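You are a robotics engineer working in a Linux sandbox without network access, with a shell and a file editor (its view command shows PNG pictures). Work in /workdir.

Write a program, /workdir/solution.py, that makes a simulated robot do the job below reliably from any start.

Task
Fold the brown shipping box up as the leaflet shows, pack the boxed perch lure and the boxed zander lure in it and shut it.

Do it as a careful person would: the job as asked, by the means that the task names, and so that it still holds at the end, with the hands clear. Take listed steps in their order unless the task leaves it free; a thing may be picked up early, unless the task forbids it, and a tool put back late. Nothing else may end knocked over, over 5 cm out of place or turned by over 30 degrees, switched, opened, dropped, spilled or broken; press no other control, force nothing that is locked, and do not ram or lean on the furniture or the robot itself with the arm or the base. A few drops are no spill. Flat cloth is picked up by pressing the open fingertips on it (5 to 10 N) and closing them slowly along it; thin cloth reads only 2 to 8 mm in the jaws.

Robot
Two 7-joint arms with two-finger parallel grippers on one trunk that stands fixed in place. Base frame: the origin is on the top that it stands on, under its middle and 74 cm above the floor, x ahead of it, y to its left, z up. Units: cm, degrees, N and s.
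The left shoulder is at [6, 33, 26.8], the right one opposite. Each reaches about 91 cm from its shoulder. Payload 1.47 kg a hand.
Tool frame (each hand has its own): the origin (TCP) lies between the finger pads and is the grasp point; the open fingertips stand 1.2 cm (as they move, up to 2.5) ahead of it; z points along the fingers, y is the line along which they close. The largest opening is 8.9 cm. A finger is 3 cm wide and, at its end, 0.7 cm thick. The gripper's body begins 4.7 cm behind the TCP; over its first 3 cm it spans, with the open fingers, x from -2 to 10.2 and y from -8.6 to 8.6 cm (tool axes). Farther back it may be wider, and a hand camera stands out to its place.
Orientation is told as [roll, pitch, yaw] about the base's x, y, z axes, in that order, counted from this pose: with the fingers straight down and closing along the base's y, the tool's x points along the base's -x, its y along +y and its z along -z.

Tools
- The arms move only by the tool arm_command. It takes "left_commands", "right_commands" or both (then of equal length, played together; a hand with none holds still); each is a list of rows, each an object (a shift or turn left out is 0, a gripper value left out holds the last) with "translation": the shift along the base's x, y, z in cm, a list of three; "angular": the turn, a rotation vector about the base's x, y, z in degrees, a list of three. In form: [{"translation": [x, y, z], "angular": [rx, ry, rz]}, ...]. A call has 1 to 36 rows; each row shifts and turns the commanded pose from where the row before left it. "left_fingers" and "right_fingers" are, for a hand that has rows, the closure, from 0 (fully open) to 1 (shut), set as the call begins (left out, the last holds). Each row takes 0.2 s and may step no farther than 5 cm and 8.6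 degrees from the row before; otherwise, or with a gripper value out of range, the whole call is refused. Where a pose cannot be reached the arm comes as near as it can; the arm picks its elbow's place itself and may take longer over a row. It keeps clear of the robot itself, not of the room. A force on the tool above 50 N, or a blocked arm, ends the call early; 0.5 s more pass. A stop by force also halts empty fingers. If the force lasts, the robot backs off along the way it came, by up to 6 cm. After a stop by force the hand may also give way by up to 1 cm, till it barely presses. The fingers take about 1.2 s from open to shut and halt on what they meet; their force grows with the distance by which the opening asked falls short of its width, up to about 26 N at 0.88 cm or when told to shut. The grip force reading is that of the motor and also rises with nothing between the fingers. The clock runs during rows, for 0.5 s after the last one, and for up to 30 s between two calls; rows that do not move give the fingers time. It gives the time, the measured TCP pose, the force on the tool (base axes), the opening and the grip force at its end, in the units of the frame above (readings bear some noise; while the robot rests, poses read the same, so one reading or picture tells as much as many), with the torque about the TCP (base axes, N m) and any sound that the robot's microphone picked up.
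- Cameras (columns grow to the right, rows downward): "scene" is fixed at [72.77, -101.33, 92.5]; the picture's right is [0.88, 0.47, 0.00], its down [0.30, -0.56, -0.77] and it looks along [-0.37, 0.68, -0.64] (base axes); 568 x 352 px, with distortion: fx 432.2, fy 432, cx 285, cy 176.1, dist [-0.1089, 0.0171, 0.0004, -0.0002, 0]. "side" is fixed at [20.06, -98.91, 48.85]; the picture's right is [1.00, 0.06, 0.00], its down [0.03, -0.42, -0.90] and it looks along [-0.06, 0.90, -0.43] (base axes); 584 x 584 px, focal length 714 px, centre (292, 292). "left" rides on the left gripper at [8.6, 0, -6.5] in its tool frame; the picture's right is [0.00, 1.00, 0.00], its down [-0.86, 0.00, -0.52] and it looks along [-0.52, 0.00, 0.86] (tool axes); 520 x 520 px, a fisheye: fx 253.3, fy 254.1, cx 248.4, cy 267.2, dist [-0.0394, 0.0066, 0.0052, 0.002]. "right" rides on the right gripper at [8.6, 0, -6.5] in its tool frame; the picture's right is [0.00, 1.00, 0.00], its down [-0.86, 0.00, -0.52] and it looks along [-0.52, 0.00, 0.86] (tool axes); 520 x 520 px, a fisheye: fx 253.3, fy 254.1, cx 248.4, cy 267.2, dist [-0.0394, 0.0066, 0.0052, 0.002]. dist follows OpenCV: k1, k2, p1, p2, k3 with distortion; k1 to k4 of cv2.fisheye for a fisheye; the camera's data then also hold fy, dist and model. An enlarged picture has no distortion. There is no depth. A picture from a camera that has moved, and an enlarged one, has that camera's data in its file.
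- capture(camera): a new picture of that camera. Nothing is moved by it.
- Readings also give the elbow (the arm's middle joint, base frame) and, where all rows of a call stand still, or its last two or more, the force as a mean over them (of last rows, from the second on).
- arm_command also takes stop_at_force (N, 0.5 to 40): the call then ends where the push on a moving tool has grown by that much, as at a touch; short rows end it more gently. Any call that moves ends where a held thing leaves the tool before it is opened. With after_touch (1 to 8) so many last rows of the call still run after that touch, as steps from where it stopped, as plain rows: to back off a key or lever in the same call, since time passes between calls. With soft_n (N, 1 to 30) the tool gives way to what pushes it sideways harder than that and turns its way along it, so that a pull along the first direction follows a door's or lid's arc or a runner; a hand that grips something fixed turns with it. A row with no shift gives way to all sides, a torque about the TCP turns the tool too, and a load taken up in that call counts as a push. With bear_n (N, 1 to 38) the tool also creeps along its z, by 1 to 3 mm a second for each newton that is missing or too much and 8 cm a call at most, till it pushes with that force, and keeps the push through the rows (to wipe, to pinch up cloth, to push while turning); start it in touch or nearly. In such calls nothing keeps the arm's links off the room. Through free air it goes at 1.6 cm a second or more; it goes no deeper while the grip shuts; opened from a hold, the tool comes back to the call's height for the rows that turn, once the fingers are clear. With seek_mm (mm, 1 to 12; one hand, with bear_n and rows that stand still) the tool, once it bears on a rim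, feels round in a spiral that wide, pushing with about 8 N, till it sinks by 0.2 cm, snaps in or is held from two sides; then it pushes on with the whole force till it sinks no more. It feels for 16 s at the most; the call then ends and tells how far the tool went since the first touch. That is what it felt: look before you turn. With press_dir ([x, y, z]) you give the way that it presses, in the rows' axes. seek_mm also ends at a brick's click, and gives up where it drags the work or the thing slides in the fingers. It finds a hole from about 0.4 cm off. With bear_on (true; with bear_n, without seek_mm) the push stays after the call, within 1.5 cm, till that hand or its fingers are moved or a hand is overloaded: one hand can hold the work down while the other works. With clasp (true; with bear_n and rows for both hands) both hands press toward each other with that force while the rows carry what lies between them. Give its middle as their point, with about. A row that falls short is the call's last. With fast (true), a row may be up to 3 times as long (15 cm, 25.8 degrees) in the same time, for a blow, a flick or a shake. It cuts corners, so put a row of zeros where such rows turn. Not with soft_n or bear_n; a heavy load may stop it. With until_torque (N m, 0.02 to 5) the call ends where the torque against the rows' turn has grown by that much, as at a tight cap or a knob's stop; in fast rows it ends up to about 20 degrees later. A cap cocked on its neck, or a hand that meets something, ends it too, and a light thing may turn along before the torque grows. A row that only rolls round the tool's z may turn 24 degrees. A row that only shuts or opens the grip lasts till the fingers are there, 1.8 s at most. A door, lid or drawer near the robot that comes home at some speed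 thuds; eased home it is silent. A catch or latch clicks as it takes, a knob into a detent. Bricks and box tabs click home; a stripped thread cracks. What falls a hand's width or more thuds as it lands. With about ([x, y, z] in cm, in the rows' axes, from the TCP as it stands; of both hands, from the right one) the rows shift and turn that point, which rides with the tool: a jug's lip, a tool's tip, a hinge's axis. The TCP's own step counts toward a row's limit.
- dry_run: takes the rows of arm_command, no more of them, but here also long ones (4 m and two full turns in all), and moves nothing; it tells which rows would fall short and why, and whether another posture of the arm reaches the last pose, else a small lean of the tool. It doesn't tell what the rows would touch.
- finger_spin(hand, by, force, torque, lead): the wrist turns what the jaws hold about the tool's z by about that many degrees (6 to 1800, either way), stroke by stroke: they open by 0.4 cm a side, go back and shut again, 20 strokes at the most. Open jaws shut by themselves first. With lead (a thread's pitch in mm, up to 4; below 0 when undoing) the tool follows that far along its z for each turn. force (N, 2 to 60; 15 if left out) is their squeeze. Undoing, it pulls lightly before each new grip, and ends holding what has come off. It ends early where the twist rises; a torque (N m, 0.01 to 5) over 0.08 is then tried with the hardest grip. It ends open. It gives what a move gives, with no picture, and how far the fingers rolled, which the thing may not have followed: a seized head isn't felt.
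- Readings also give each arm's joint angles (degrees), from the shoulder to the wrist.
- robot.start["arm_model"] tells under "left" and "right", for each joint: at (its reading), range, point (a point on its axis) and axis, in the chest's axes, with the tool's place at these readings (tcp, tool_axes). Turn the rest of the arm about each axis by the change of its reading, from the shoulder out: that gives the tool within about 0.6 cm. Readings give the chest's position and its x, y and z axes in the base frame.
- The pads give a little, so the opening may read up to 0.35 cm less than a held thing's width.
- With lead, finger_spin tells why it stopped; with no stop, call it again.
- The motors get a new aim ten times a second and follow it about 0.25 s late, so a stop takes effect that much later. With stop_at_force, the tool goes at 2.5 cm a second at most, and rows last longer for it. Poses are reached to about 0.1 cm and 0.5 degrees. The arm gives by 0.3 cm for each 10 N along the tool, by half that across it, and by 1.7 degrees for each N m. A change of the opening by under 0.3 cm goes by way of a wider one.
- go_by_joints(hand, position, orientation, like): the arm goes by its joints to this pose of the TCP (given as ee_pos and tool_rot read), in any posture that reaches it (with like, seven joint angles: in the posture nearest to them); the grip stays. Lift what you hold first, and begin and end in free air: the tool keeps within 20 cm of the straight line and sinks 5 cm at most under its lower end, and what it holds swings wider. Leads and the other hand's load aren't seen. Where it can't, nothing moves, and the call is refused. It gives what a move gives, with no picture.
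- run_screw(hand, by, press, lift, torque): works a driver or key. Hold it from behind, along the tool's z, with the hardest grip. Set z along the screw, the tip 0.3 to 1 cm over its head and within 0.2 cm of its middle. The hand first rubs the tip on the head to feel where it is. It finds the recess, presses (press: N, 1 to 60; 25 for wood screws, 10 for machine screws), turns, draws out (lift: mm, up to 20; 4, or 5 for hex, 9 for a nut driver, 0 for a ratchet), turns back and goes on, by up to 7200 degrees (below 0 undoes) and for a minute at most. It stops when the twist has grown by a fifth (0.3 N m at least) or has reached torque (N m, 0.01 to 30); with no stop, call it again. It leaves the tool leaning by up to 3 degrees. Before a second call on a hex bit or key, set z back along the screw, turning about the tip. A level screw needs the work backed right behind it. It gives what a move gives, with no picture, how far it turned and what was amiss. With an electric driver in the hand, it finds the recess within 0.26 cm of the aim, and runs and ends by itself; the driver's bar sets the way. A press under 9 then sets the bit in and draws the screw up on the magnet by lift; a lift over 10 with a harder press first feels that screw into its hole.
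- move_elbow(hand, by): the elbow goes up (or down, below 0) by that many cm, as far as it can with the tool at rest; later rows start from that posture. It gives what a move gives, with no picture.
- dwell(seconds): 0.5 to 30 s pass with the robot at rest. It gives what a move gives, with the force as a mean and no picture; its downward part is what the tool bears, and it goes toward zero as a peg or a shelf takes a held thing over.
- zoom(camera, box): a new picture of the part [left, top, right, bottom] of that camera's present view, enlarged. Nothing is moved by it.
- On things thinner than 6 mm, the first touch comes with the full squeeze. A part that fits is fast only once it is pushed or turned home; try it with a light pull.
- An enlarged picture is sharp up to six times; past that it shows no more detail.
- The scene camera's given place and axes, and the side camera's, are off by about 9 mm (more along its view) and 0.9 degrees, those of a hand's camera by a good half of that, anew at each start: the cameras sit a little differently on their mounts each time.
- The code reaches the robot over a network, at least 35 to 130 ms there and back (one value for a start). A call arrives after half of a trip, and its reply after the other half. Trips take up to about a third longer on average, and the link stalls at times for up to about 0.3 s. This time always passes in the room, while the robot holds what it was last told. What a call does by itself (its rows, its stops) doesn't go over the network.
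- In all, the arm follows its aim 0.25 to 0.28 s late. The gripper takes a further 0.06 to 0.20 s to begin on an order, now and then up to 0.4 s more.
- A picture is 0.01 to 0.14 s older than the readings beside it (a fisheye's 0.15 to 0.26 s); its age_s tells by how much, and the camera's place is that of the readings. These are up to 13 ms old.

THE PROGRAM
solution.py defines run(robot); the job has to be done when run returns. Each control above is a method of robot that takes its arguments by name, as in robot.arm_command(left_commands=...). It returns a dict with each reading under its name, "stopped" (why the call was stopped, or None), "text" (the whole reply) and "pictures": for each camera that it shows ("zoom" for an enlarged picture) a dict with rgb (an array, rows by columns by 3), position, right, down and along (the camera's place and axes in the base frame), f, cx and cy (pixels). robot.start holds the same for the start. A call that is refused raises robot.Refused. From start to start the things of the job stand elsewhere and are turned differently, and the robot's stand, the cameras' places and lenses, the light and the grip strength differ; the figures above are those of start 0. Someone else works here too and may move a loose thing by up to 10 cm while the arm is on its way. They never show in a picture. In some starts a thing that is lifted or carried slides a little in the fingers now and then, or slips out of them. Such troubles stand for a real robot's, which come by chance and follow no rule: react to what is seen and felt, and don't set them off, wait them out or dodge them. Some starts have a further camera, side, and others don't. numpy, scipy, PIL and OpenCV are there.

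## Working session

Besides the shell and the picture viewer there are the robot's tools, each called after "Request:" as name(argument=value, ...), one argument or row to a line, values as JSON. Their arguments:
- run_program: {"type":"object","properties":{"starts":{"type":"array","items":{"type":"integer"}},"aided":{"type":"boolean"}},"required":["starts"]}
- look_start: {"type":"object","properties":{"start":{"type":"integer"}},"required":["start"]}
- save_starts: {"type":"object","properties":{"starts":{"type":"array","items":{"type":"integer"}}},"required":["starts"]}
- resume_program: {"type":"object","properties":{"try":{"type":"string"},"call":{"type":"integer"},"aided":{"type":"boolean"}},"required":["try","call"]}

Start 0 reads:
clock: 0.0
left_ee_pos: [50.35, 34.44, 32.5]
left_tool_rot: [0.0, 0.0, -0.1]
left_force: [-0.5, 0.5, -0.4]
left_torque: [0.02, 0.02, 0.02]
left_opening: 8.89
left_gripper_force: 0.1
left_joint angles: [70.1, 63.3, -118.8, 103.3, 55.5, 108.4, 134.0]
left_elbow: [18.64, 11.04, 42.18]
right_ee_pos: [38.14, -8.83, 29.49]
right_tool_rot: [0.0, 0.0, 0.0]
right_force: [0.3, -0.2, -0.3]
right_torque: [0.02, -0.01, 0.01]
right_opening: 8.85
right_gripper_force: 0.0
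right_joint angles: [44.2, -14.9, -6.4, 121.3, -1.7, 73.5, -141.5]
right_elbow: [4.64, -35.2, 56.95]
chest position: [-0.0, 0.0, 26.8]
chest axes: [[1.0, 0.0, 0.0], [0.0, 1.0, 0.0], [0.0, 0.0, 1.0]]
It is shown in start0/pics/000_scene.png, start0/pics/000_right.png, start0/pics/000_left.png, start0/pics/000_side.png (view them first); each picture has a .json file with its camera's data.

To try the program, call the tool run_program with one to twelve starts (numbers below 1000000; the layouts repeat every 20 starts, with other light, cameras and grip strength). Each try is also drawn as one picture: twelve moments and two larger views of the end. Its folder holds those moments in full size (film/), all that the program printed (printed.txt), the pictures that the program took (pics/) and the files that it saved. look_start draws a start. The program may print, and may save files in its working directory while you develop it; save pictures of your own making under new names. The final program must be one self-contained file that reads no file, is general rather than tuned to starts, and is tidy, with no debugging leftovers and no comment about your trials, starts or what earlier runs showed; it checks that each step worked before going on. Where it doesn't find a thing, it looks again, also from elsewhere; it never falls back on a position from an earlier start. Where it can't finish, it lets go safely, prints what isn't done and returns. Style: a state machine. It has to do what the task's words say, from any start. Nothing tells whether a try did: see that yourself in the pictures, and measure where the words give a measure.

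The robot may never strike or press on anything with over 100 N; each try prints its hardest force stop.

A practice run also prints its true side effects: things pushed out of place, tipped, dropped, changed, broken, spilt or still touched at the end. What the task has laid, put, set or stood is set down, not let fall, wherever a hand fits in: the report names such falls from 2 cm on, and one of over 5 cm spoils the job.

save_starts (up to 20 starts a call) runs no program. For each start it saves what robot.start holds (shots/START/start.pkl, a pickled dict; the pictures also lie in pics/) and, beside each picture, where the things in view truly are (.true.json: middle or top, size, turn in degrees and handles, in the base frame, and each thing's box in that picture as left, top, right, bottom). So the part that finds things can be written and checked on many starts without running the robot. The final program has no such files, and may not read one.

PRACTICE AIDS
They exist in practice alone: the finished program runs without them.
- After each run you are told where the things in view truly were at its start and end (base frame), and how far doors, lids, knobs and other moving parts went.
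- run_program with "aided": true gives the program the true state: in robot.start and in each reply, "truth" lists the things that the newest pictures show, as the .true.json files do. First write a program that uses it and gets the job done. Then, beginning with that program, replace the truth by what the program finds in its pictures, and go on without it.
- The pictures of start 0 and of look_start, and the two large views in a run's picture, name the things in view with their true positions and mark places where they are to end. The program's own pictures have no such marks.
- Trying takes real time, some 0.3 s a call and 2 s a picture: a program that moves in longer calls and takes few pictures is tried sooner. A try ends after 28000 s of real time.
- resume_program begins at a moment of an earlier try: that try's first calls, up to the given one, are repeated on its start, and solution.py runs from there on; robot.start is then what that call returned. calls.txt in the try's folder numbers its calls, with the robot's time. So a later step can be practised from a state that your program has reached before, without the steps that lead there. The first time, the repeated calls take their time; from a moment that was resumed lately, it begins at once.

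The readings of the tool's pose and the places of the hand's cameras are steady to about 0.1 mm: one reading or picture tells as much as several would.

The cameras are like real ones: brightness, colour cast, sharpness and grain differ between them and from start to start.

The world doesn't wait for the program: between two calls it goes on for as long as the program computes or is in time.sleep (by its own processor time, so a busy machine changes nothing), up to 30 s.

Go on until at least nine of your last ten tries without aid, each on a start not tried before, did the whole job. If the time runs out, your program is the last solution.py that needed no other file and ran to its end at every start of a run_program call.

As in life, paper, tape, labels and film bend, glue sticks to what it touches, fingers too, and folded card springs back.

```bash
cd /workdir; ls -laR . | head -60; cat start0/pics/*.json; nproc; python3 -V
```

```text
.:
total 16
drwxr-xr-x  4 agent agent 4096 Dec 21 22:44 .
drwxr-xr-x 22 root  root  4096 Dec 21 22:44 ..
drwxr-xr-x  2 agent agent 4096 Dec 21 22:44 pics
drwxr-xr-x  3 agent agent 4096 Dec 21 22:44 start0

./pics:
total 8
drwxr-xr-x 2 agent agent 4096 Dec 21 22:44 .
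drwxr-xr-x 4 agent agent 4096 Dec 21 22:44 ..

./start0:
total 12
drwxr-xr-x 3 agent agent 4096 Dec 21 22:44 .
drwxr-xr-x 4 agent agent 4096 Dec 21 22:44 ..
drwxr-xr-x 2 agent agent 4096 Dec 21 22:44 pics

./start0/pics:
total 1288
drwxr-xr-x 2 agent agent   4096 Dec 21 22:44 .
drwxr-xr-x 3 agent agent   4096 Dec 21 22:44 ..
-rw-r--r-- 1 agent agent    267 Jan  1  1970 000_left.json
-rw-r--r-- 1 agent agent 292828 Jan  1  1970 000_left.png
-rw-r--r-- 1 agent agent    268 Jan  1  1970 000_right.json
-rw-r--r-- 1 agent agent 296754 Jan  1  1970 000_right.png
-rw-r--r-- 1 agent agent    274 Jan  1  1970 000_scene.json
-rw-r--r-- 1 agent agent 274071 Jan  1  1970 000_scene.png
-rw-r--r-- 1 agent agent    193 Jan  1  1970 000_side.json
-rw-r--r-- 1 agent agent 425864 Jan  1  1970 000_side.png
{"position": [41.64, 34.38, 38.93], "right": [0.0007, 1.0, -0.0009], "down": [0.857, -0.0001, 0.5153], "along": [0.5153, -0.0011, -0.857], "f": 253.3, "cx": 248.4, "cy": 267.2, "fy": 254.1, "dist": [-0.0394, 0.0066, 0.0052, 0.002], "model": "fisheye", "age_s": 0.173}{"position": [29.61, -8.84, 36.1], "right": [-0.0003, 1.0, -0.0011], "down": [0.8565, 0.0007, 0.5161], "along": [0.5161, -0.0007, -0.8565], "f": 253.3, "cx": 248.4, "cy": 267.2, "fy": 254.1, "dist": [-0.0394, 0.0066, 0.0052, 0.002], "model": "fisheye", "age_s": 0.181}{"position": [72.77, -101.33, 92.5], "right": [0.8801, 0.4748, 0.0], "down": [0.3032, -0.5619, -0.7696], "along": [-0.3654, 0.6773, -0.6385], "f": 432.2, "cx": 285.0, "cy": 176.1, "fy": 432.0, "dist": [-0.1089, 0.0171, 0.0004, -0.0002, 0], "model": "radial", "age_s": 0.112}{"position": [20.06, -98.91, 48.85], "right": [0.9979, 0.0646, 0.0], "down": [0.0275, -0.425, -0.9048], "along": [-0.0584, 0.9029, -0.4258], "f": 713.6, "cx": 292.0, "cy": 292.0, "age_s": 0.07}2
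Python 3.13.15
```

View /workdir/start0/pics/000_scene.png

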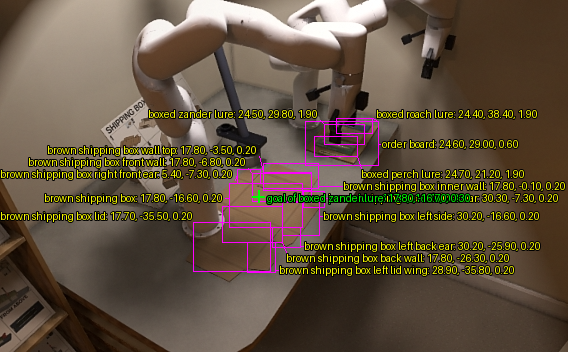

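View /workdir/start0/pics/000_right.png

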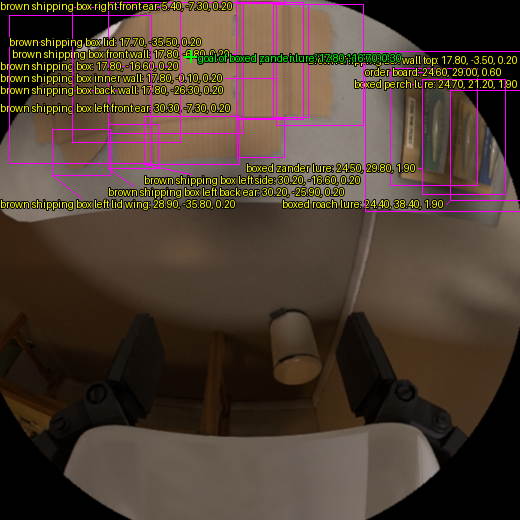

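View /workdir/start0/pics/000_left.png

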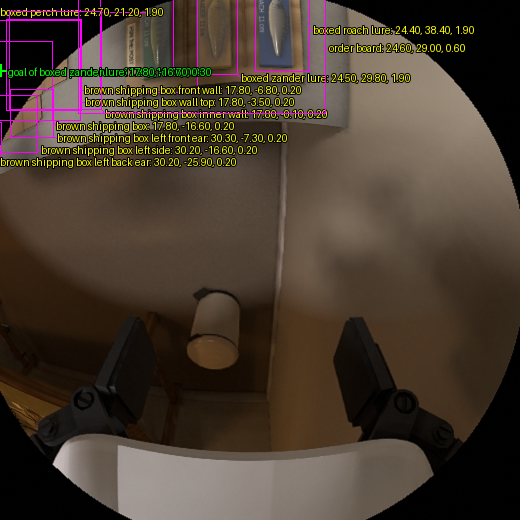

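View /workdir/start0/pics/000_side.png

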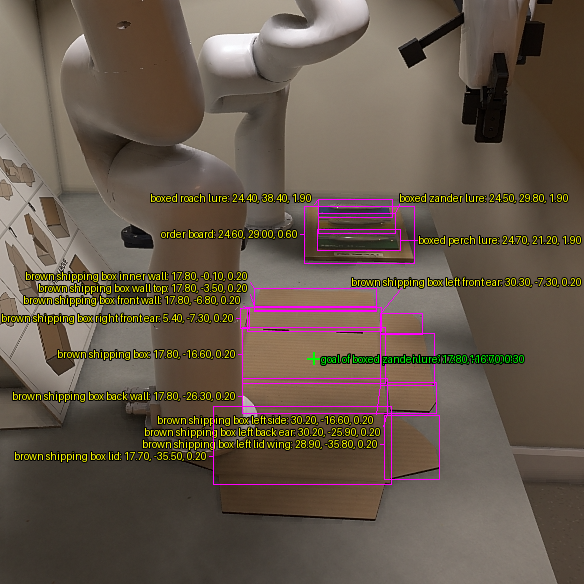

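Request:
save_starts(
  starts=[0,1,2,3,4,5,6,7,8,9,10,11,12,13,14,15,16,17,18,19],
)

```text
shots/0: start.pkl, pics/000_scene.true.json, pics/000_right.true.json, pics/000_left.true.json, pics/000_side.true.json
shots/1: start.pkl, pics/000_scene.true.json, pics/000_right.true.json, pics/000_left.true.json, pics/000_side.true.json
shots/2: start.pkl, pics/000_scene.true.json, pics/000_right.true.json, pics/000_left.true.json, pics/000_side.true.json
shots/3: start.pkl, pics/000_scene.true.json, pics/000_right.true.json, pics/000_left.true.json, pics/000_side.true.json
shots/4: start.pkl, pics/000_scene.true.json, pics/000_right.true.json, pics/000_left.true.json, pics/000_side.true.json
shots/5: start.pkl, pics/000_scene.true.json, pics/000_right.true.json, pics/000_left.true.json, pics/000_side.true.json
shots/6: start.pkl, pics/000_scene.true.json, pics/000_right.true.json, pics/000_left.true.json, pics/000_side.true.json
shots/7: start.pkl, pics/000_scene.true.json, pics/000_right.true.json, pics/000_left.true.json, pics/000_side.true.json
shots/8: start.pkl, pics/000_scene.true.json, pics/000_right.true.json, pics/000_left.true.json, pics/000_side.true.json
shots/9: start.pkl, pics/000_scene.true.json, pics/000_right.true.json, pics/000_left.true.json, pics/000_side.true.json
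shots/10: start.pkl, pics/000_scene.true.json, pics/000_right.true.json, pics/000_left.true.json, pics/000_side.true.json
shots/11: start.pkl, pics/000_scene.true.json, pics/000_right.true.json, pics/000_left.true.json, pics/000_side.true.json
shots/12: start.pkl, pics/000_scene.true.json, pics/000_right.true.json, pics/000_left.true.json, pics/000_side.true.json
shots/13: start.pkl, pics/000_scene.true.json, pics/000_right.true.json, pics/000_left.true.json, pics/000_side.true.json
shots/14: start.pkl, pics/000_scene.true.json, pics/000_right.true.json, pics/000_left.true.json, pics/000_side.true.json
shots/15: start.pkl, pics/000_scene.true.json, pics/000_right.true.json, pics/000_left.true.json, pics/000_side.true.json
shots/16: start.pkl, pics/000_scene.true.json, pics/000_right.true.json, pics/000_left.true.json, pics/000_side.true.json
shots/17: start.pkl, pics/000_scene.true.json, pics/000_right.true.json, pics/000_left.true.json, pics/000_side.true.json
shots/18: start.pkl, pics/000_scene.true.json, pics/000_right.true.json, pics/000_left.true.json, pics/000_side.true.json
shots/19: start.pkl, pics/000_scene.true.json, pics/000_right.true.json, pics/000_left.true.json, pics/000_side.true.json
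```

```bash
cd /workdir; ls -R shots | head -40; cat shots/0/pics/*scene.true.json; python3 -c "
import pickle
d=pickle.load(open('shots/0/start.pkl','rb'))
for k,v in d.items():
    if k!='pictures': print(k,':',v)
"; pip list 2>/dev/null; free -g
```

```text
shots:
0
1
10
11
12
13
14
15
16
17
18
19
2
3
4
5
6
7
8
9

shots/0:
pics
start.pkl

shots/0/pics:
000_left.json
000_left.png
000_left.true.json
000_right.json
000_right.png
000_right.true.json
000_scene.json
000_scene.png
000_scene.true.json
000_side.json
000_side.png
000_side.true.json

{"time_s": 0.0, "things": [{"name": "brown shipping box", "centre": [17.8, -16.6, 0.2], "size": [18.8, 13.3, 0.3], "yaw": 180.0, "tilt": 0, "foot_top_z": [0.0, 0.3], "box": [229, 183, 302, 227]}, {"name": "boxed perch lure", "centre": [24.7, 21.2, 1.9], "size": [14.5, 4.8, 2.0], "yaw": 1.0, "tilt": 0, "foot_top_z": [0.9, 2.9], "box": [314, 136, 357, 156]}, {"name": "brown shipping box inside", "top": [17.8, -16.7, 0.3], "size": [16.1, 9.6], "yaw": 180.0}, {"name": "boxed zander lure", "centre": [24.5, 29.8, 1.9], "size": [14.5, 4.8, 2.0], "yaw": 1.0, "tilt": 0, "foot_top_z": [0.9, 2.9], "box": [324, 124, 364, 144]}, {"name": "brown shipping box left front ear", "centre": [30.3, -7.3, 0.2], "handles": [[29.1, -5.1, 0.2]], "moves": "turns", "axis": [1.0, 0.0, 0.0], "pivot": [30.3, -10.3, 0.2], "now": -0.0, "shut_open": [90.0, 0.0], "box": [303, 191, 324, 207]}, {"name": "brown shipping box left side", "centre": [30.2, -16.6, 0.2], "moves": "turns", "axis": [0.0, -1.0, 0.0], "pivot": [27.2, -16.6, 0.2], "now": -0.0, "shut_open": [90.0, 0.0], "box": [282, 202, 319, 235]}, {"name": "brown shipping box left back ear", "centre": [30.2, -25.9, 0.2], "handles": [[29.0, -28.1, 0.2]], "moves": "turns", "axis": [-1.0, 0.0, 0.0], "pivot": [30.3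, -22.9, 0.2], "now": 0.0, "shut_open": [90.0, 0.0], "box": [272, 227, 300, 247]}, {"name": "brown shipping box front wall", "centre": [17.8, -6.8, 0.2], "moves": "turns", "axis": [1.0, 0.0, 0.0], "pivot": [17.8, -9.9, 0.2], "now": -0.0, "shut_open": [90.0, 0.0], "box": [252, 173, 311, 201]}, {"name": "brown shipping box wall top", "centre": [17.8, -3.5, 0.2], "moves": "turns", "axis": [1.0, 0.0, 0.0], "pivot": [17.8, -3.8, 0.2], "now": 0.0, "shut_open": [90.0, 0.0], "box": [263, 172, 311, 190]}, {"name": "brown shipping box inner wall", "centre": [17.8, -0.1, 0.2], "handles": [[17.8, 2.1, 0.2]], "moves": "turns", "axis": [1.0, 0.0, 0.0], "pivot": [17.8, -3.1, 0.2], "now": 0.0, "shut_open": [90.0, 0.0], "box": [263, 163, 318, 188]}, {"name": "brown shipping box back wall", "centre": [17.8, -26.3, 0.2], "moves": "turns", "axis": [-1.0, 0.0, 0.0], "pivot": [17.8, -23.2, 0.2], "now": -0.0, "shut_open": [90.0, 0.0], "box": [222, 206, 282, 242]}, {"name": "boxed roach lure", "centre": [24.4, 38.4, 1.9], "size": [14.5, 4.8, 2.0], "yaw": 1.0, "tilt": 0, "foot_top_z": [0.9, 2.9], "box": [336, 118, 372, 133]}, {"name": "brown shipping box left lid wing", "centre": [28.9, -35.8, 0.2], "handles": [[31.2, -37.4, 0.2]], "moves": "turns", "axis": [0.0, -1.0, 0.0], "pivot": [26.7, -35.5, 0.2], "now": 0.0, "shut_open": [90.0, 0.0], "box": [247, 242, 275, 272]}, {"name": "order board", "centre": [24.6, 29.0, 0.6], "size": [19.0, 27.0, 1.2], "yaw": 1.0, "tilt": 0, "foot_top_z": [0.0, 1.2], "box": [305, 121, 378, 165]}, {"name": "brown shipping box right front ear", "centre": [5.4, -7.3, 0.2], "handles": [[5.8, -5.0, 0.2]], "moves": "turns", "axis": [1.0, 0.0, 0.0], "pivot": [5.3, -10.2, 0.2], "now": -0.0, "shut_open": [90.0, 0.0], "box": [237, 169, 260, 183]}, {"name": "brown shipping box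 lid", "centre": [17.7, -35.5, 0.2], "moves": "turns", "axis": [-1.0, 0.0, 0.0], "pivot": [17.7, -29.3, 0.2], "now": -0.0, "shut_open": [90.0, 0.0], "box": [193, 222, 270, 271]}]}stopped : None
text : clock: 0.0
left_ee_pos: [50.35, 34.44, 32.5]
left_tool_rot: [0.0, 0.0, -0.1]
left_force: [-0.5, 0.5, -0.4]
left_torque: [0.02, 0.02, 0.02]
left_opening: 8.89
left_gripper_force: 0.1
left_joint angles: [70.1, 63.3, -118.8, 103.3, 55.5, 108.4, 134.0]
left_elbow: [18.64, 11.04, 42.18]
right_ee_pos: [38.14, -8.83, 29.49]
right_tool_rot: [0.0, 0.0, 0.0]
right_force: [0.3, -0.2, -0.3]
right_torque: [0.02, -0.01, 0.01]
right_opening: 8.85
right_gripper_force: 0.0
right_joint angles: [44.2, -14.9, -6.4, 121.3, -1.7, 73.5, -141.5]
right_elbow: [4.64, -35.2, 56.95]
chest position: [-0.0, 0.0, 26.8]
chest axes: [[1.0, 0.0, 0.0], [0.0, 1.0, 0.0], [0.0, 0.0, 1.0]]
clock : 0.0
left_ee_pos : [50.35, 34.44, 32.5]
left_tool_rot : [0.0, 0.0, -0.1]
left_force : [-0.5, 0.5, -0.4]
left_torque : [0.02, 0.02, 0.02]
left_opening : 8.89
left_gripper_force : 0.1
left_joint angles : [70.1, 63.3, -118.8, 103.3, 55.5, 108.4, 134.0]
left_elbow : [18.64, 11.04, 42.18]
right_ee_pos : [38.14, -8.83, 29.49]
right_tool_rot : [0.0, 0.0, 0.0]
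right_force : [0.3, -0.2, -0.3]
right_torque : [0.02, -0.01, 0.01]
right_opening : 8.85
right_gripper_force : 0.0
right_joint angles : [44.2, -14.9, -6.4, 121.3, -1.7, 73.5, -141.5]
right_elbow : [4.64, -35.2, 56.95]
chest position : [-0.0, 0.0, 26.8]
chest axes : [[1.0, 0.0, 0.0], [0.0, 1.0, 0.0], [0.0, 0.0, 1.0]]
arm_model : {'left': {'at': [70.09, 63.26, -118.8, 103.32, 55.51, 108.36, 133.96], 'range': [[-175.0, 175.0], [-116.0, 118.0], [-175.0, 175.0], [-3.0, 181.0], [-175.0, 175.0], [-95.0, 178.0], [-175.0, 175.0]], 'point': [[6.0, 33.0, 0.0], [6.0, 33.0, 0.0], [14.91, 8.4, 13.19], [18.85, 11.03, 15.45], [45.08, 28.97, 30.4], [45.08, 28.97, 30.4], [50.36, 34.43, 20.7]], 'axis': [[0.0, 0.0, -1.0], [0.9402, 0.3405, 0.0], [-0.3041, 0.8397, -0.4499], [-0.5873, 0.2066, 0.7826], [-0.6598, -0.6822, -0.315], [-0.7189, 0.6951, 0.0005], [0.0004, -0.0003, 1.0]], 'slides': [False, False, False, False, False, False, False], 'tcp': [50.35, 34.44, 5.72], 'tool_axes': [[-1.0, 0.0013, 0.0004], [0.0013, 1.0, 0.0003], [-0.0004, 0.0003, -1.0]]}, 'right': {'at': [44.16, -14.93, -6.41, 121.33, -1.73, 73.5, -141.53], 'range': [[-175.0, 175.0], [-116.0, 118.0], [-175.0, 175.0], [-3.0, 181.0], [-175.0, 175.0], [-95.0, 178.0], [-175.0, 175.0]], 'point': [[6.0, -33.0, 0.0], [6.0, -33.0, 0.0], [0.59, -38.26, 28.31], [4.61, -35.17, 29.66], [32.2, -13.56, 27.37], [32.2, -13.56, 27.37], [38.15, -8.83, 17.67]], 'axis': [[0.0, 0.0, 1.0], [-0.6966, 0.7174, 0.0], [-0.1848, -0.1794, 0.9663], [-0.6149, 0.7881, 0.0287], [0.7509, 0.5963, -0.2838], [-0.6219, 0.7831, -0.0001], [0.0002, 0.0, -1.0]], 'slides': [False, False, False, False, False, False, False], 'tcp': [38.15, -8.83, 2.69], 'tool_axes': [[-1.0, 0.0003, -0.0002], [0.0003, 1.0, 0.0], [0.0002, 0.0, -1.0]]}}
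               total        used        free      shared  buff/cache   available
Mem:               3           0           3           0           0           3
Swap:              0           0           0
```

```bash
cd /workdir; python3 -c "
import json,glob,pickle
for s in range(20):
    th={}
    for f in glob.glob(f'shots/{s}/pics/*.true.json'):
        for t in json.load(open(f))['things']: th[t['name']]=t
    d=pickle.load(open(f'shots/{s}/start.pkl','rb'))
    print(s, list(d['pictures']), d['left_ee_pos'], d['right_ee_pos'], d['chest position'], d['arm_model']['left']['point'][0])
    for n,t in th.items():
        if 'size' in t and 'inside' not in n: print('    ',n,t['centre'],t['size'],t['yaw'])
"; python3 -c "
import numpy, scipy, cv2, PIL; print(numpy.__version__, scipy.__version__, cv2.__version__)
import importlib
for m in ['mujoco','matplotlib','torch','skimage','sklearn','numba']:
    try: importlib.import_module(m); print(m,'ok')
    except Exception as e: print(m,'no')
"; which gcc g++ cc; fc-list | head
```

```text
0 ['scene', 'right', 'left', 'side'] [50.35, 34.44, 32.5] [38.14, -8.83, 29.49] [-0.0, 0.0, 26.8] [6.0, 33.0, 0.0]
     brown shipping box [17.8, -16.6, 0.2] [18.8, 13.3, 0.3] 180.0
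     boxed perch lure [24.7, 21.2, 1.9] [14.5, 4.8, 2.0] 1.0
     boxed zander lure [24.5, 29.8, 1.9] [14.5, 4.8, 2.0] 1.0
     boxed roach lure [24.4, 38.4, 1.9] [14.5, 4.8, 2.0] 1.0
     order board [24.6, 29.0, 0.6] [19.0, 27.0, 1.2] 1.0
1 ['scene', 'right', 'left', 'side'] [51.05, 35.04, 32.61] [45.6, -7.81, 26.0] [0.0, -0.0, 26.79] [6.0, 33.0, 0.0]
     brown shipping box [24.9, -8.4, 0.2] [18.8, 13.3, 0.3] 80.0
     boxed perch lure [29.8, 30.1, 1.9] [14.5, 4.8, 2.0] 174.0
     boxed zander lure [28.9, 21.6, 1.9] [14.5, 4.8, 2.0] 174.0
     boxed roach lure [28.0, 13.0, 1.9] [14.5, 4.8, 2.0] 174.0
     order board [29.0, 22.4, 0.6] [19.0, 27.0, 1.2] 174.0
2 ['scene', 'right', 'left', 'side'] [27.09, 37.56, 24.99] [46.27, -0.28, 28.82] [0.0, -0.02, 26.8] [6.0, 33.0, 0.0]
     brown shipping box [21.5, -2.6, 0.2] [18.8, 13.3, 0.3] 113.0
     boxed perch lure [18.7, 31.3, 1.9] [14.5, 4.8, 2.0] -89.0
     boxed zander lure [27.3, 31.4, 1.9] [14.5, 4.8, 2.0] -89.0
     order board [26.5, 31.3, 0.6] [19.0, 27.0, 1.2] -89.0
     boxed roach lure [35.9, 31.4, 1.9] [14.5, 4.8, 2.0] -89.0
3 ['scene', 'right', 'left', 'side'] [45.81, 34.92, 27.18] [46.25, 1.22, 28.14] [-0.01, -0.01, 26.78] [6.0, 33.0, 0.0]
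     brown shipping box [23.5, -15.1, 0.2] [18.8, 13.3, 0.3] 160.0
     boxed perch lure [27.2, 36.1, 1.9] [14.5, 4.8, 2.0] 164.0
     boxed zander lure [24.8, 27.9, 1.9] [14.5, 4.8, 2.0] 164.0
     order board [25.0, 28.6, 0.6] [19.0, 27.0, 1.2] 164.0
     boxed roach lure [22.3, 19.6, 1.9] [14.5, 4.8, 2.0] 164.0
4 ['scene', 'right', 'left', 'side'] [36.16, 14.99, 32.33] [41.93, -19.6, 30.5] [-0.02, 0.01, 26.78] [6.0, 33.0, 0.0]
     brown shipping box [28.8, -12.2, 0.2] [18.8, 13.3, 0.3] 89.0
     boxed perch lure [20.7, 21.9, 1.9] [14.5, 4.8, 2.0] -90.0
     boxed zander lure [29.3, 22.0, 1.9] [14.5, 4.8, 2.0] -90.0
     boxed roach lure [37.9, 22.0, 1.9] [14.5, 4.8, 2.0] -90.0
     order board [28.5, 22.0, 0.6] [19.0, 27.0, 1.2] -90.0
5 ['scene', 'right', 'left', 'side'] [49.77, -4.62, 21.35] [6.6, -62.36, 27.01] [0.0, -0.0, 26.8] [6.0, 33.0, 0.0]
     brown shipping box [9.3, -15.2, 0.2] [18.8, 13.3, 0.3] -4.0
     boxed perch lure [10.5, -51.1, 1.9] [14.5, 4.8, 2.0] -87.0
     boxed zander lure [19.1, -50.7, 1.9] [14.5, 4.8, 2.0] -87.0
     shipping box leaflet [52.6, -19.9, 13.3] [42.0, 19.3, 26.5] -91.0
     order board [18.3, -50.7, 0.6] [19.0, 27.0, 1.2] -87.0
     boxed roach lure [27.7, -50.2, 1.9] [14.5, 4.8, 2.0] -87.0
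6 ['scene', 'right', 'left', 'side'] [46.98, 41.03, 29.19] [54.84, -0.29, 25.81] [-0.01, 0.01, 26.81] [6.0, 33.0, 0.0]
     brown shipping box [21.8, -6.3, 0.2] [18.8, 13.3, 0.3] 74.0
     boxed perch lure [36.9, 29.0, 1.9] [14.5, 4.8, 2.0] 91.0
     boxed zander lure [28.3, 28.9, 1.9] [14.5, 4.8, 2.0] 91.0
     order board [29.1, 28.9, 0.6] [19.0, 27.0, 1.2] 91.0
     boxed roach lure [19.7, 28.7, 1.9] [14.5, 4.8, 2.0] 91.0
7 ['scene', 'right', 'left', 'side'] [47.24, 43.32, 23.82] [38.87, -4.75, 32.99] [0.0, 0.02, 26.79] [6.0, 33.0, 0.0]
     brown shipping box [20.7, -6.1, 0.2] [18.8, 13.3, 0.3] 74.0
     boxed perch lure [19.2, 26.2, 1.9] [14.5, 4.8, 2.0] -93.0
     boxed zander lure [27.8, 25.8, 1.9] [14.5, 4.8, 2.0] -93.0
     boxed roach lure [36.4, 25.4, 1.9] [14.5, 4.8, 2.0] -93.0
     order board [27.0, 25.8, 0.6] [19.0, 27.0, 1.2] -93.0
8 ['scene', 'right', 'left', 'side'] [40.79, 40.34, 32.0] [46.13, 3.3, 33.73] [-0.01, 0.0, 26.8] [6.0, 33.0, 0.0]
     brown shipping box [17.3, -6.4, 0.2] [18.8, 13.3, 0.3] 176.0
     boxed perch lure [24.4, 31.3, 1.9] [14.5, 4.8, 2.0] 8.0
     boxed zander lure [23.2, 39.8, 1.9] [14.5, 4.8, 2.0] 8.0
     order board [23.3, 39.0, 0.6] [19.0, 27.0, 1.2] 8.0
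     boxed roach lure [21.9, 48.3, 1.9] [14.5, 4.8, 2.0] 8.0
9 ['scene', 'right', 'left', 'side'] [41.88, 19.66, 26.49] [42.79, -17.64, 30.12] [0.0, -0.0, 26.8] [6.0, 33.0, 0.0]
     brown shipping box [31.9, -8.4, 0.2] [18.8, 13.3, 0.3] 126.0
     boxed perch lure [30.4, 17.0, 1.9] [14.5, 4.8, 2.0] 18.0
     boxed zander lure [27.8, 25.2, 1.9] [14.5, 4.8, 2.0] 18.0
     order board [28.0, 24.5, 0.6] [19.0, 27.0, 1.2] 18.0
     boxed roach lure [25.1, 33.4, 1.9] [14.5, 4.8, 2.0] 18.0
10 ['scene', 'right', 'left', 'side'] [6.61, 62.35, 34.27] [39.0, 3.27, 29.95] [0.01, -0.0, 26.79] [6.0, 33.0, 0.0]
     brown shipping box [8.3, 15.3, 0.2] [18.8, 13.3, 0.3] 92.0
     boxed perch lure [17.6, 53.5, 1.9] [14.5, 4.8, 2.0] 84.0
     boxed zander lure [9.0, 54.3, 1.9] [14.5, 4.8, 2.0] 84.0
     boxed roach lure [0.5, 55.2, 1.9] [14.5, 4.8, 2.0] 84.0
     order board [9.8, 54.3, 0.6] [19.0, 27.0, 1.2] 84.0
11 ['scene', 'right', 'left', 'side'] [44.25, 40.83, 25.25] [46.28, 0.0, 29.6] [-0.01, -0.01, 26.81] [6.0, 33.0, 0.0]
     brown shipping box [27.8, 0.0, 0.2] [18.8, 13.3, 0.3] 109.0
     boxed perch lure [22.9, 25.6, 1.9] [14.5, 4.8, 2.0] -13.0
     boxed zander lure [24.9, 33.9, 1.9] [14.5, 4.8, 2.0] -13.0
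     boxed roach lure [26.9, 42.3, 1.9] [14.5, 4.8, 2.0] -13.0
     order board [24.7, 33.2, 0.6] [19.0, 27.0, 1.2] -13.0
12 ['scene', 'right', 'left', 'side'] [39.55, 24.04, 29.73] [50.01, -3.21, 34.1] [0.01, 0.01, 26.81] [6.0, 33.0, 0.0]
     brown shipping box [24.4, -8.3, 0.2] [18.8, 13.3, 0.3] 58.0
     boxed perch lure [36.8, 33.8, 1.9] [14.5, 4.8, 2.0] 154.0
     boxed zander lure [33.0, 26.1, 1.9] [14.5, 4.8, 2.0] 154.0
     order board [33.4, 26.8, 0.6] [19.0, 27.0, 1.2] 154.0
     boxed roach lure [29.2, 18.3, 1.9] [14.5, 4.8, 2.0] 154.0
13 ['scene', 'right', 'left', 'side'] [38.87, -4.78, 31.24] [6.59, -62.36, 30.61] [-0.0, 0.0, 26.79] [6.0, 33.0, 0.0]
     brown shipping box [12.1, -18.0, 0.2] [18.8, 13.3, 0.3] 14.0
     boxed perch lure [16.0, -50.7, 1.9] [14.5, 4.8, 2.0] 101.0
     boxed zander lure [7.5, -52.4, 1.9] [14.5, 4.8, 2.0] 101.0
     boxed roach lure [-0.9, -54.0, 1.9] [14.5, 4.8, 2.0] 101.0
     order board [8.3, -52.2, 0.6] [19.0, 27.0, 1.2] 101.0
     shipping box leaflet [51.2, -25.3, 13.3] [42.0, 19.3, 26.5] -91.0
14 ['scene', 'right', 'left', 'side'] [6.63, 62.36, 33.56] [46.22, 2.3, 27.69] [0.0, 0.02, 26.79] [6.0, 33.0, 0.0]
     brown shipping box [18.2, 15.4, 0.2] [18.8, 13.3, 0.3] 146.0
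     boxed perch lure [-0.3, 49.3, 1.9] [14.5, 4.8, 2.0] -89.0
     boxed zander lure [8.3, 49.5, 1.9] [14.5, 4.8, 2.0] -89.0
     order board [7.5, 49.5, 0.6] [19.0, 27.0, 1.2] -89.0
     boxed roach lure [16.9, 49.7, 1.9] [14.5, 4.8, 2.0] -89.0
15 ['scene', 'right', 'left', 'side'] [43.92, 46.68, 23.41] [46.02, 4.92, 27.31] [-0.01, 0.02, 26.8] [6.0, 33.0, 0.0]
     brown shipping box [33.1, 11.2, 0.2] [18.8, 13.3, 0.3] 95.0
     boxed perch lure [35.6, 51.5, 1.9] [14.5, 4.8, 2.0] 107.0
     boxed zander lure [27.4, 48.9, 1.9] [14.5, 4.8, 2.0] 107.0
     order board [28.2, 49.1, 0.6] [19.0, 27.0, 1.2] 107.0
     boxed roach lure [19.2, 46.3, 1.9] [14.5, 4.8, 2.0] 107.0
16 ['scene', 'right', 'left', 'side'] [46.29, -0.06, 29.28] [6.6, -62.39, 33.81] [-0.01, -0.01, 26.82] [6.0, 33.0, 0.0]
     brown shipping box [16.7, -14.1, 0.2] [18.8, 13.3, 0.3] -20.0
     boxed perch lure [8.6, -69.3, 1.9] [14.5, 4.8, 2.0] -14.0
     boxed zander lure [10.6, -61.0, 1.9] [14.5, 4.8, 2.0] -14.0
     shipping box leaflet [51.6, -13.6, 13.3] [42.0, 19.3, 26.5] -86.0
     order board [10.5, -61.7, 0.6] [19.0, 27.0, 1.2] -14.0
     boxed roach lure [12.7, -52.6, 1.9] [14.5, 4.8, 2.0] -14.0
17 ['scene', 'right', 'left', 'side'] [35.63, 39.77, 33.86] [46.19, 2.9, 30.21] [0.01, -0.0, 26.8] [6.0, 33.0, 0.0]
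     brown shipping box [18.7, 4.0, 0.2] [18.8, 13.3, 0.3] 140.0
     boxed perch lure [36.3, 44.1, 1.9] [14.5, 4.8, 2.0] 76.0
     boxed zander lure [27.9, 46.1, 1.9] [14.5, 4.8, 2.0] 76.0
     order board [28.7, 45.9, 0.6] [19.0, 27.0, 1.2] 76.0
     boxed roach lure [19.6, 48.1, 1.9] [14.5, 4.8, 2.0] 76.0
18 ['scene', 'right', 'left', 'side'] [6.61, 62.37, 34.35] [38.84, 4.96, 33.38] [0.03, 0.0, 26.81] [6.0, 33.0, 0.0]
     brown shipping box [3.8, 13.5, 0.2] [18.8, 13.3, 0.3] 173.0
     boxed perch lure [11.0, 49.7, 1.9] [14.5, 4.8, 2.0] 27.0
     boxed zander lure [7.1, 57.4, 1.9] [14.5, 4.8, 2.0] 27.0
     boxed roach lure [3.2, 65.0, 1.9] [14.5, 4.8, 2.0] 27.0
     order board [7.5, 56.6, 0.6] [19.0, 27.0, 1.2] 27.0
19 ['scene', 'right', 'left', 'side'] [40.95, 49.29, 31.38] [46.05, 4.41, 24.75] [0.01, -0.0, 26.81] [6.0, 33.0, 0.0]
     brown shipping box [16.3, 13.5, 0.2] [18.8, 13.3, 0.3] 70.0
     boxed perch lure [5.4, 50.8, 1.9] [14.5, 4.8, 2.0] -95.0
     boxed zander lure [13.9, 50.0, 1.9] [14.5, 4.8, 2.0] -95.0
     boxed roach lure [22.5, 49.2, 1.9] [14.5, 4.8, 2.0] -95.0
     order board [13.1, 50.1, 0.6] [19.0, 27.0, 1.2] -95.0
2.3.5 1.16.1 4.12.0
mujoco ok
matplotlib no
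torch no
skimage no
sklearn no
numba nowhich: no gcc in (/usr/local/sbin:/usr/local/bin:/usr/sbin:/usr/bin:/sbin:/bin)
which: no g++ in (/usr/local/sbin:/usr/local/bin:/usr/sbin:/usr/bin:/sbin:/bin)
which: no cc in (/usr/local/sbin:/usr/local/bin:/usr/sbin:/usr/bin:/sbin:/bin)
bash: fc-list: command not found
```

```bash
cd /workdir; python3 -c "
import cv2,numpy as np
ims=[cv2.imread(f'shots/{s}/pics/000_scene.png') for s in range(12)]
ims=[cv2.resize(i,(568,352)) for i in ims]
cv2.imwrite('/tmp/m.png',np.vstack([np.hstack(ims[i*3:i*3+3]) for i in range(4)]))
"
```

```text
(no output)
```

View /tmp/m.png

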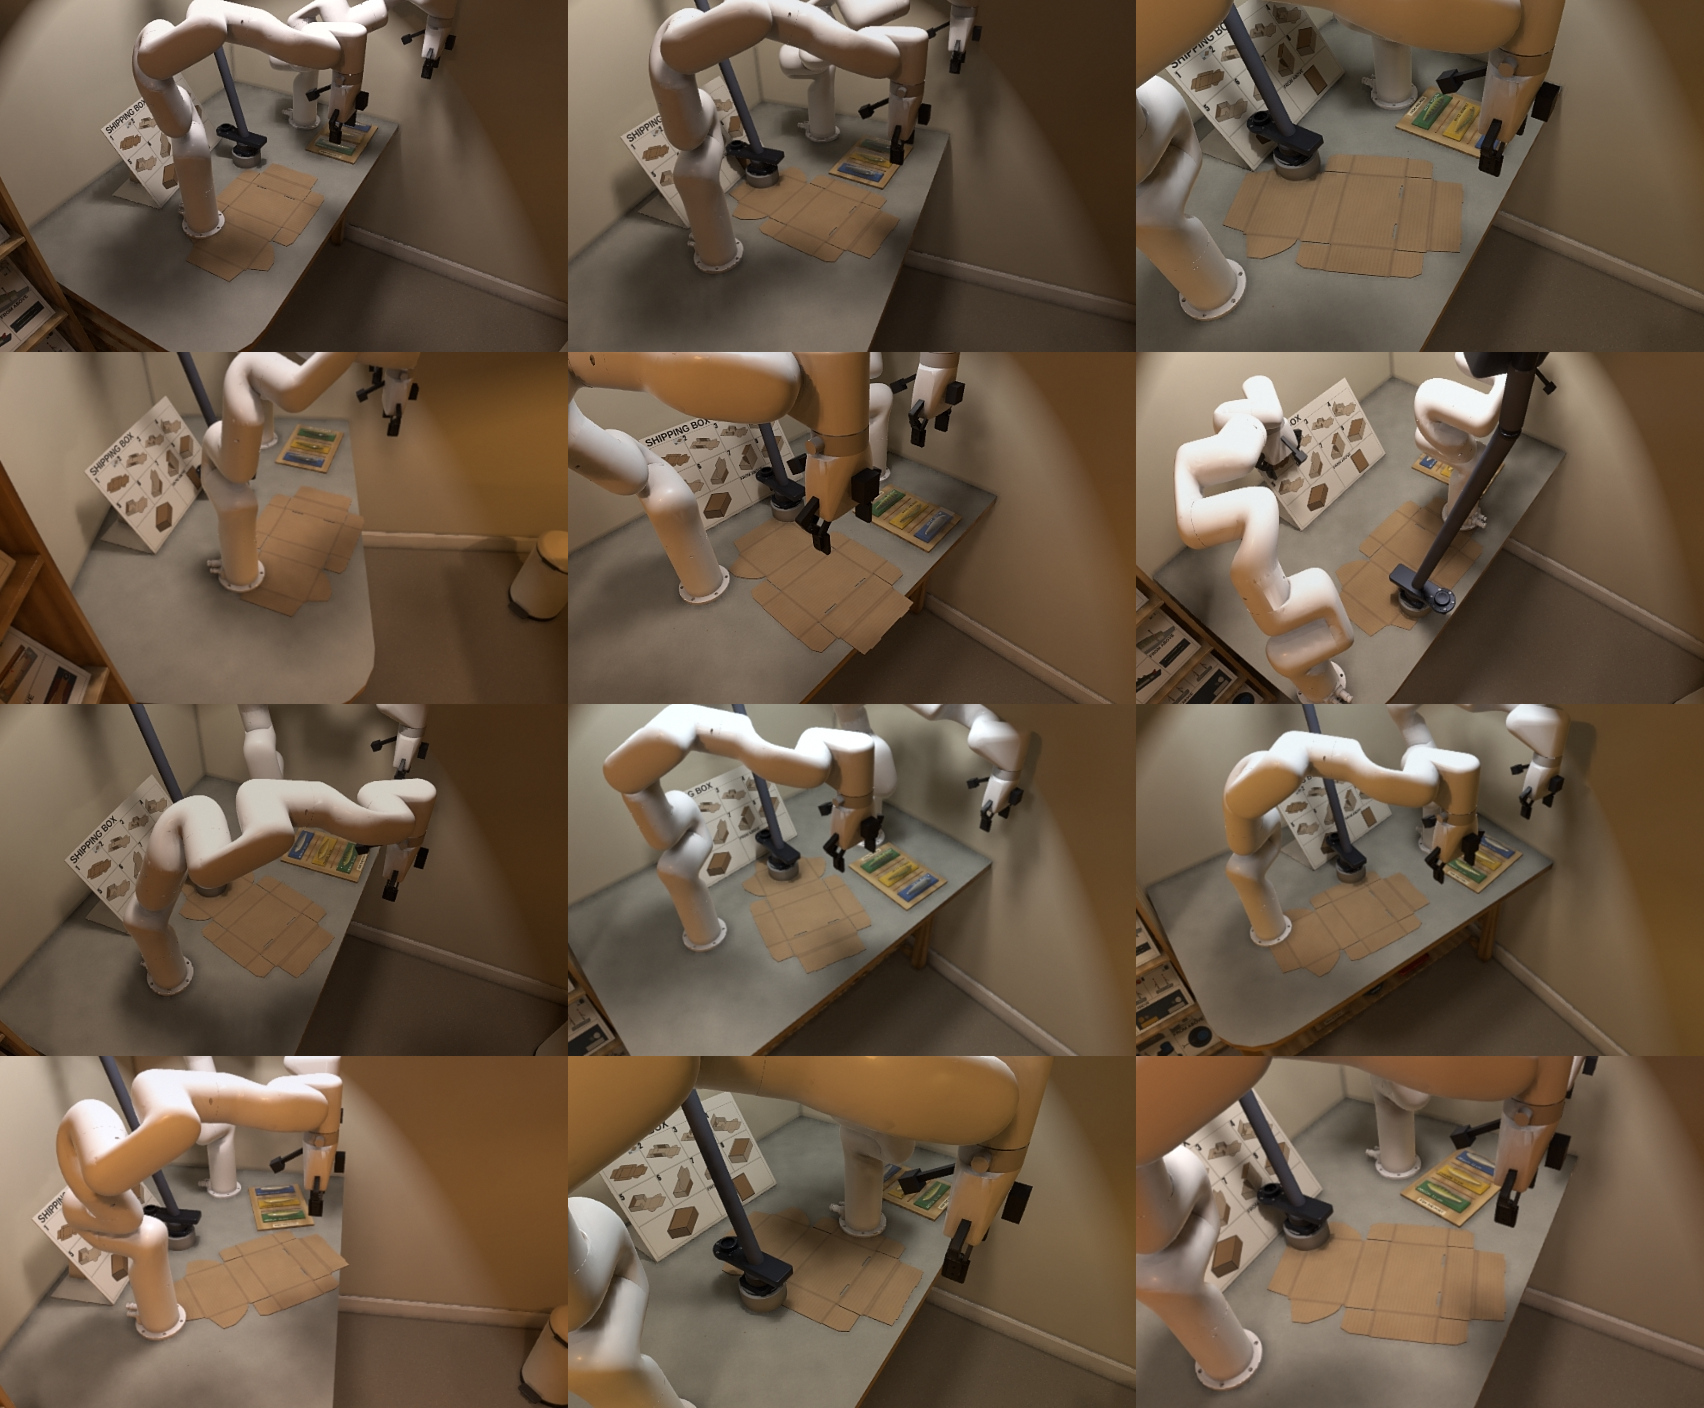

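```bash
cd /workdir; cat > solution.py <<'E'
import numpy as np, cv2
def run(robot):
    print([m for m in dir(robot) if not m.startswith('_')])
    P=robot.start['pictures']
    for k,p in P.items(): print(k,{a:(b if a!='rgb' else b.shape) for a,b in p.items()})
    def go(hand,pos,rot):
        try:
            r=robot.go_by_joints(hand=hand,position=pos,orientation=rot); print(r['text'])
        except robot.Refused as e: print('refused',e)
    go('right',[30,-15,30],[0,0,0])
    r=robot.capture(camera='right')
    print(r['text'])
    r=robot.zoom(camera='right',box=[100,0,420,320])
    print({a:(b if a!='rgb' else b.shape) for a,b in r['pictures']['zoom'].items()})
    go('right',[35,-15,25],[0,-60,0])
    r=robot.capture(camera='right')
    r=robot.zoom(camera='right',box=[130,100,390,360])
    r=robot.zoom(camera='scene',box=[110,20,290,200])
E
python3 -c "
import cv2,numpy as np
ims=[cv2.imread(f'shots/{s}/pics/000_scene.png') for s in range(12,20)]+[cv2.imread('shots/5/pics/000_left.png')]
ims=[cv2.resize(i,(568,352)) for i in ims]
cv2.imwrite('/tmp/m.png',np.vstack([np.hstack(ims[i*3:i*3+3]) for i in range(3)]))
"
```

```text
(no output)
```

Request:
run_program(
  starts=[5],
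  aided=true,
)

```text
start 5: the program ran to its end; ended at 8 s after 7 calls; force stops 0; side effects: none; picture: runs/002_start5/film.png
truly, at the start (base frame, cm): brown shipping box middle [9.3, -15.2, 0.2], turned -4.0 degrees; boxed perch lure middle [10.5, -51.1, 1.9], turned -87.0 degrees; brown shipping box inside top [9.3, -15.0, 0.3], turned -4.0 degrees; boxed zander lure middle [19.1, -50.7, 1.9], turned -87.0 degrees; shipping box leaflet middle [52.6, -19.9, 13.3], turned -91.0 degrees; order board middle [18.3, -50.7, 0.6], turned -87.0 degrees; brown shipping box right back ear middle [22.3, -6.8, 0.2], turned to 0.0 degrees (shut 90.0, open 0.0); boxed roach lure middle [27.7, -50.2, 1.9], turned -87.0 degrees; brown shipping box right lid wing middle [21.7, 3.3, 0.2], turned to 0.0 degrees (shut 90.0, open 0.0); brown shipping box right side middle [21.7, -16.0, 0.2], turned to -0.0 degrees (shut 90.0, open 0.0); brown shipping box inner wall middle [8.2, -31.6, 0.2], turned to 0.0 degrees (shut 90.0, open 0.0); brown shipping box right front ear middle [21.1, -25.3, 0.2], turned to -0.0 degrees (shut 90.0, open 0.0); brown shipping box wall top middle [8.4, -28.3, 0.2], turned to 0.0 degrees (shut 90.0, open 0.0)
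truly, at the end (base frame, cm): brown shipping box middle [9.3, -15.2, 0.2], turned -4.0 degrees; boxed perch lure middle [10.5, -51.1, 1.9], turned -87.0 degrees; brown shipping box inside top [9.3, -15.0, 0.3], turned -4.0 degrees; boxed zander lure middle [19.1, -50.7, 1.9], turned -87.0 degrees; shipping box leaflet middle [52.6, -19.9, 13.3], turned -91.0 degrees; brown shipping box right side middle [21.7, -16.0, 0.2], turned to -0.0 degrees (shut 90.0, open 0.0); brown shipping box right back ear middle [22.3, -6.8, 0.2], turned to 0.0 degrees (shut 90.0, open 0.0); brown shipping box right front ear middle [21.1, -25.3, 0.2], turned to -0.0 degrees (shut 90.0, open 0.0); brown shipping box right lid wing middle [21.7, 3.3, 0.2], turned to 0.0 degrees (shut 90.0, open 0.0); brown shipping box back wall middle [10.0, -5.5, 0.2], turned to -0.0 degrees (shut 90.0, open 0.0); brown shipping box front wall middle [8.7, -24.9, 0.2], turned to -0.0 degrees (shut 90.0, open 0.0); brown shipping box wall top middle [8.4, -28.3, 0.2], turned to 0.0 degrees (shut 90.0, open 0.0); brown shipping box lid middle [10.6, 3.7, 0.2], turned to -0.0 degrees (shut 90.0, open 0.0); brown shipping box inner wall middle [8.2, -31.6, 0.2], turned to 0.0 degrees (shut 90.0, open 0.0); boxed roach lure middle [27.7, -50.2, 1.9], turned -87.0 degrees; brown shipping box lid flap middle [11.1, 12.4, 0.2], turned to -0.0 degrees (shut 90.0, open 0.0)
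truly, parts that move: brown shipping box right back ear turns from 90 (shut) to 0 (open) degrees: 0 at the start, 0 to 0 on the way, 0 at the end; brown shipping box right lid wing turns from 90 (shut) to 0 (open) degrees: 0 at the start, 0 to 0 on the way, 0 at the end; brown shipping box right side turns from 90 (shut) to 0 (open) degrees: -0 at the start, -0 to -0 on the way, -0 at the end; brown shipping box inner wall turns from 90 (shut) to 0 (open) degrees: 0 at the start, 0 to 0 on the way, 0 at the end; brown shipping box right front ear turns from 90 (shut) to 0 (open) degrees: -0 at the start, -0 to -0 on the way, -0 at the end; brown shipping box wall top turns from 90 (shut) to 0 (open) degrees: 0 at the start, 0 to 0 on the way, 0 at the end; brown shipping box back wall turns from 90 (shut) to 0 (open) degrees: -0 at the start, -0 to -0 on the way, -0 at the end; brown shipping box front wall turns from 90 (shut) to 0 (open) degrees: -0 at the start, -0 to -0 on the way, -0 at the end
, 'right': array([-0.0011,  1.    , -0.001 ]), 'down': array([0.8557, 0.0015, 0.5176]), 'along': array([ 5.176e-01, -3.000e-04, -8.557e-01]), 'f': 253.3, 'cx': 248.4, 'cy': 267.2, 'fy': 254.1, 'dist': array([-0.0394,  0.0066,  0.0052,  0.002 ]), 'model': 'fisheye', 'age_s': 0.238, 'rgb': (520, 520, 3)}
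left {'position': array([41.27, -4.58, 27.69]), 'right': array([-0.0014,  1.    , -0.0012]), 'down': array([0.8557, 0.0018, 0.5174]), 'along': array([ 5.174e-01, -3.000e-04, -8.557e-01]), 'f': 253.3, 'cx': 248.4, 'cy': 267.2, 'fy': 254.1, 'dist': array([-0.0394,  0.0066,  0.0052,  0.002 ]), 'model': 'fisheye', 'age_s': 0.21, 'rgb': (520, 520, 3)}
side {'position': array([-94.72,  94.23,  40.71]), 'right': array([-0.7499, -0.6615,  0.    ]), 'down': array([-0.1192,  0.1351, -0.9836]), 'along': array([ 0.6507, -0.7377, -0.1801]), 'f': 802.3, 'cx': 292.0, 'cy': 292.0, 'age_s': 0.084, 'rgb': (584, 584, 3)}
clock: 5.3
left_ee_pos: [49.77, -4.62, 21.34]
left_tool_rot: [0.0, 0.0, 0.0]
left_force: [0.4, -0.1, -0.6]
left_torque: [-0.01, 0.0, 0.02]
left_opening: 8.89
left_gripper_force: 0.0
left_joint angles: [26.5, 22.2, 17.2, 91.4, -6.9, 67.5, -134.9]
left_elbow: [19.43, 24.74, 52.04]
right_ee_pos: [30.01, -15.01, 29.99]
right_tool_rot: [-0.2, -0.1, -0.2]
right_force: [0.6, -0.3, 0.3]
right_torque: [0.01, 0.02, -0.01]
right_opening: 8.87
right_gripper_force: 0.0
right_joint angles: [49.7, -36.0, -9.6, 136.5, -5.9, 79.2, -136.7]
right_elbow: [-1.94, -43.61, 53.67]
chest position: [0.0, -0.0, 26.8]
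chest axes: [[1.0, 0.0, 0.0], [0.0, 1.0, 0.0], [0.0, 0.0, 1.0]]
taken
{'position': array([ 21.3 , -14.94,  36.56]), 'right': array([ 0.0035,  1.    , -0.0038]), 'down': array([ 0.8552, -0.001 ,  0.5183]), 'along': array([ 0.5183, -0.005 , -0.8552]), 'f': 121.3, 'cx': 259.8, 'cy': 259.8, 'age_s': 0.237, 'rgb': (520, 520, 3)}
clock: 7.6
left_ee_pos: [49.76, -4.62, 21.34]
left_tool_rot: [0.0, 0.0, 0.0]
left_force: [0.3, -0.7, 0.2]
left_torque: [-0.03, -0.07, -0.02]
left_opening: 8.89
left_gripper_force: 0.1
left_joint angles: [26.5, 22.2, 17.2, 91.4, -6.9, 67.5, -134.9]
left_elbow: [19.43, 24.74, 52.04]
right_ee_pos: [34.94, -14.99, 24.99]
right_tool_rot: [0.0, -60.0, -0.1]
right_force: [-0.2, 0.5, -0.3]
right_torque: [0.0, 0.02, 0.01]
right_opening: 8.87
right_gripper_force: 0.1
right_joint angles: [43.6, -53.3, 6.5, 172.5, -71.5, 38.6, -79.6]
right_elbow: [-9.12, -46.55, 48.41]
chest position: [0.0, -0.0, 26.8]
chest axes: [[1.0, 0.0, 0.0], [0.0, 1.0, 0.0], [0.0, 0.0, 1.0]]
```

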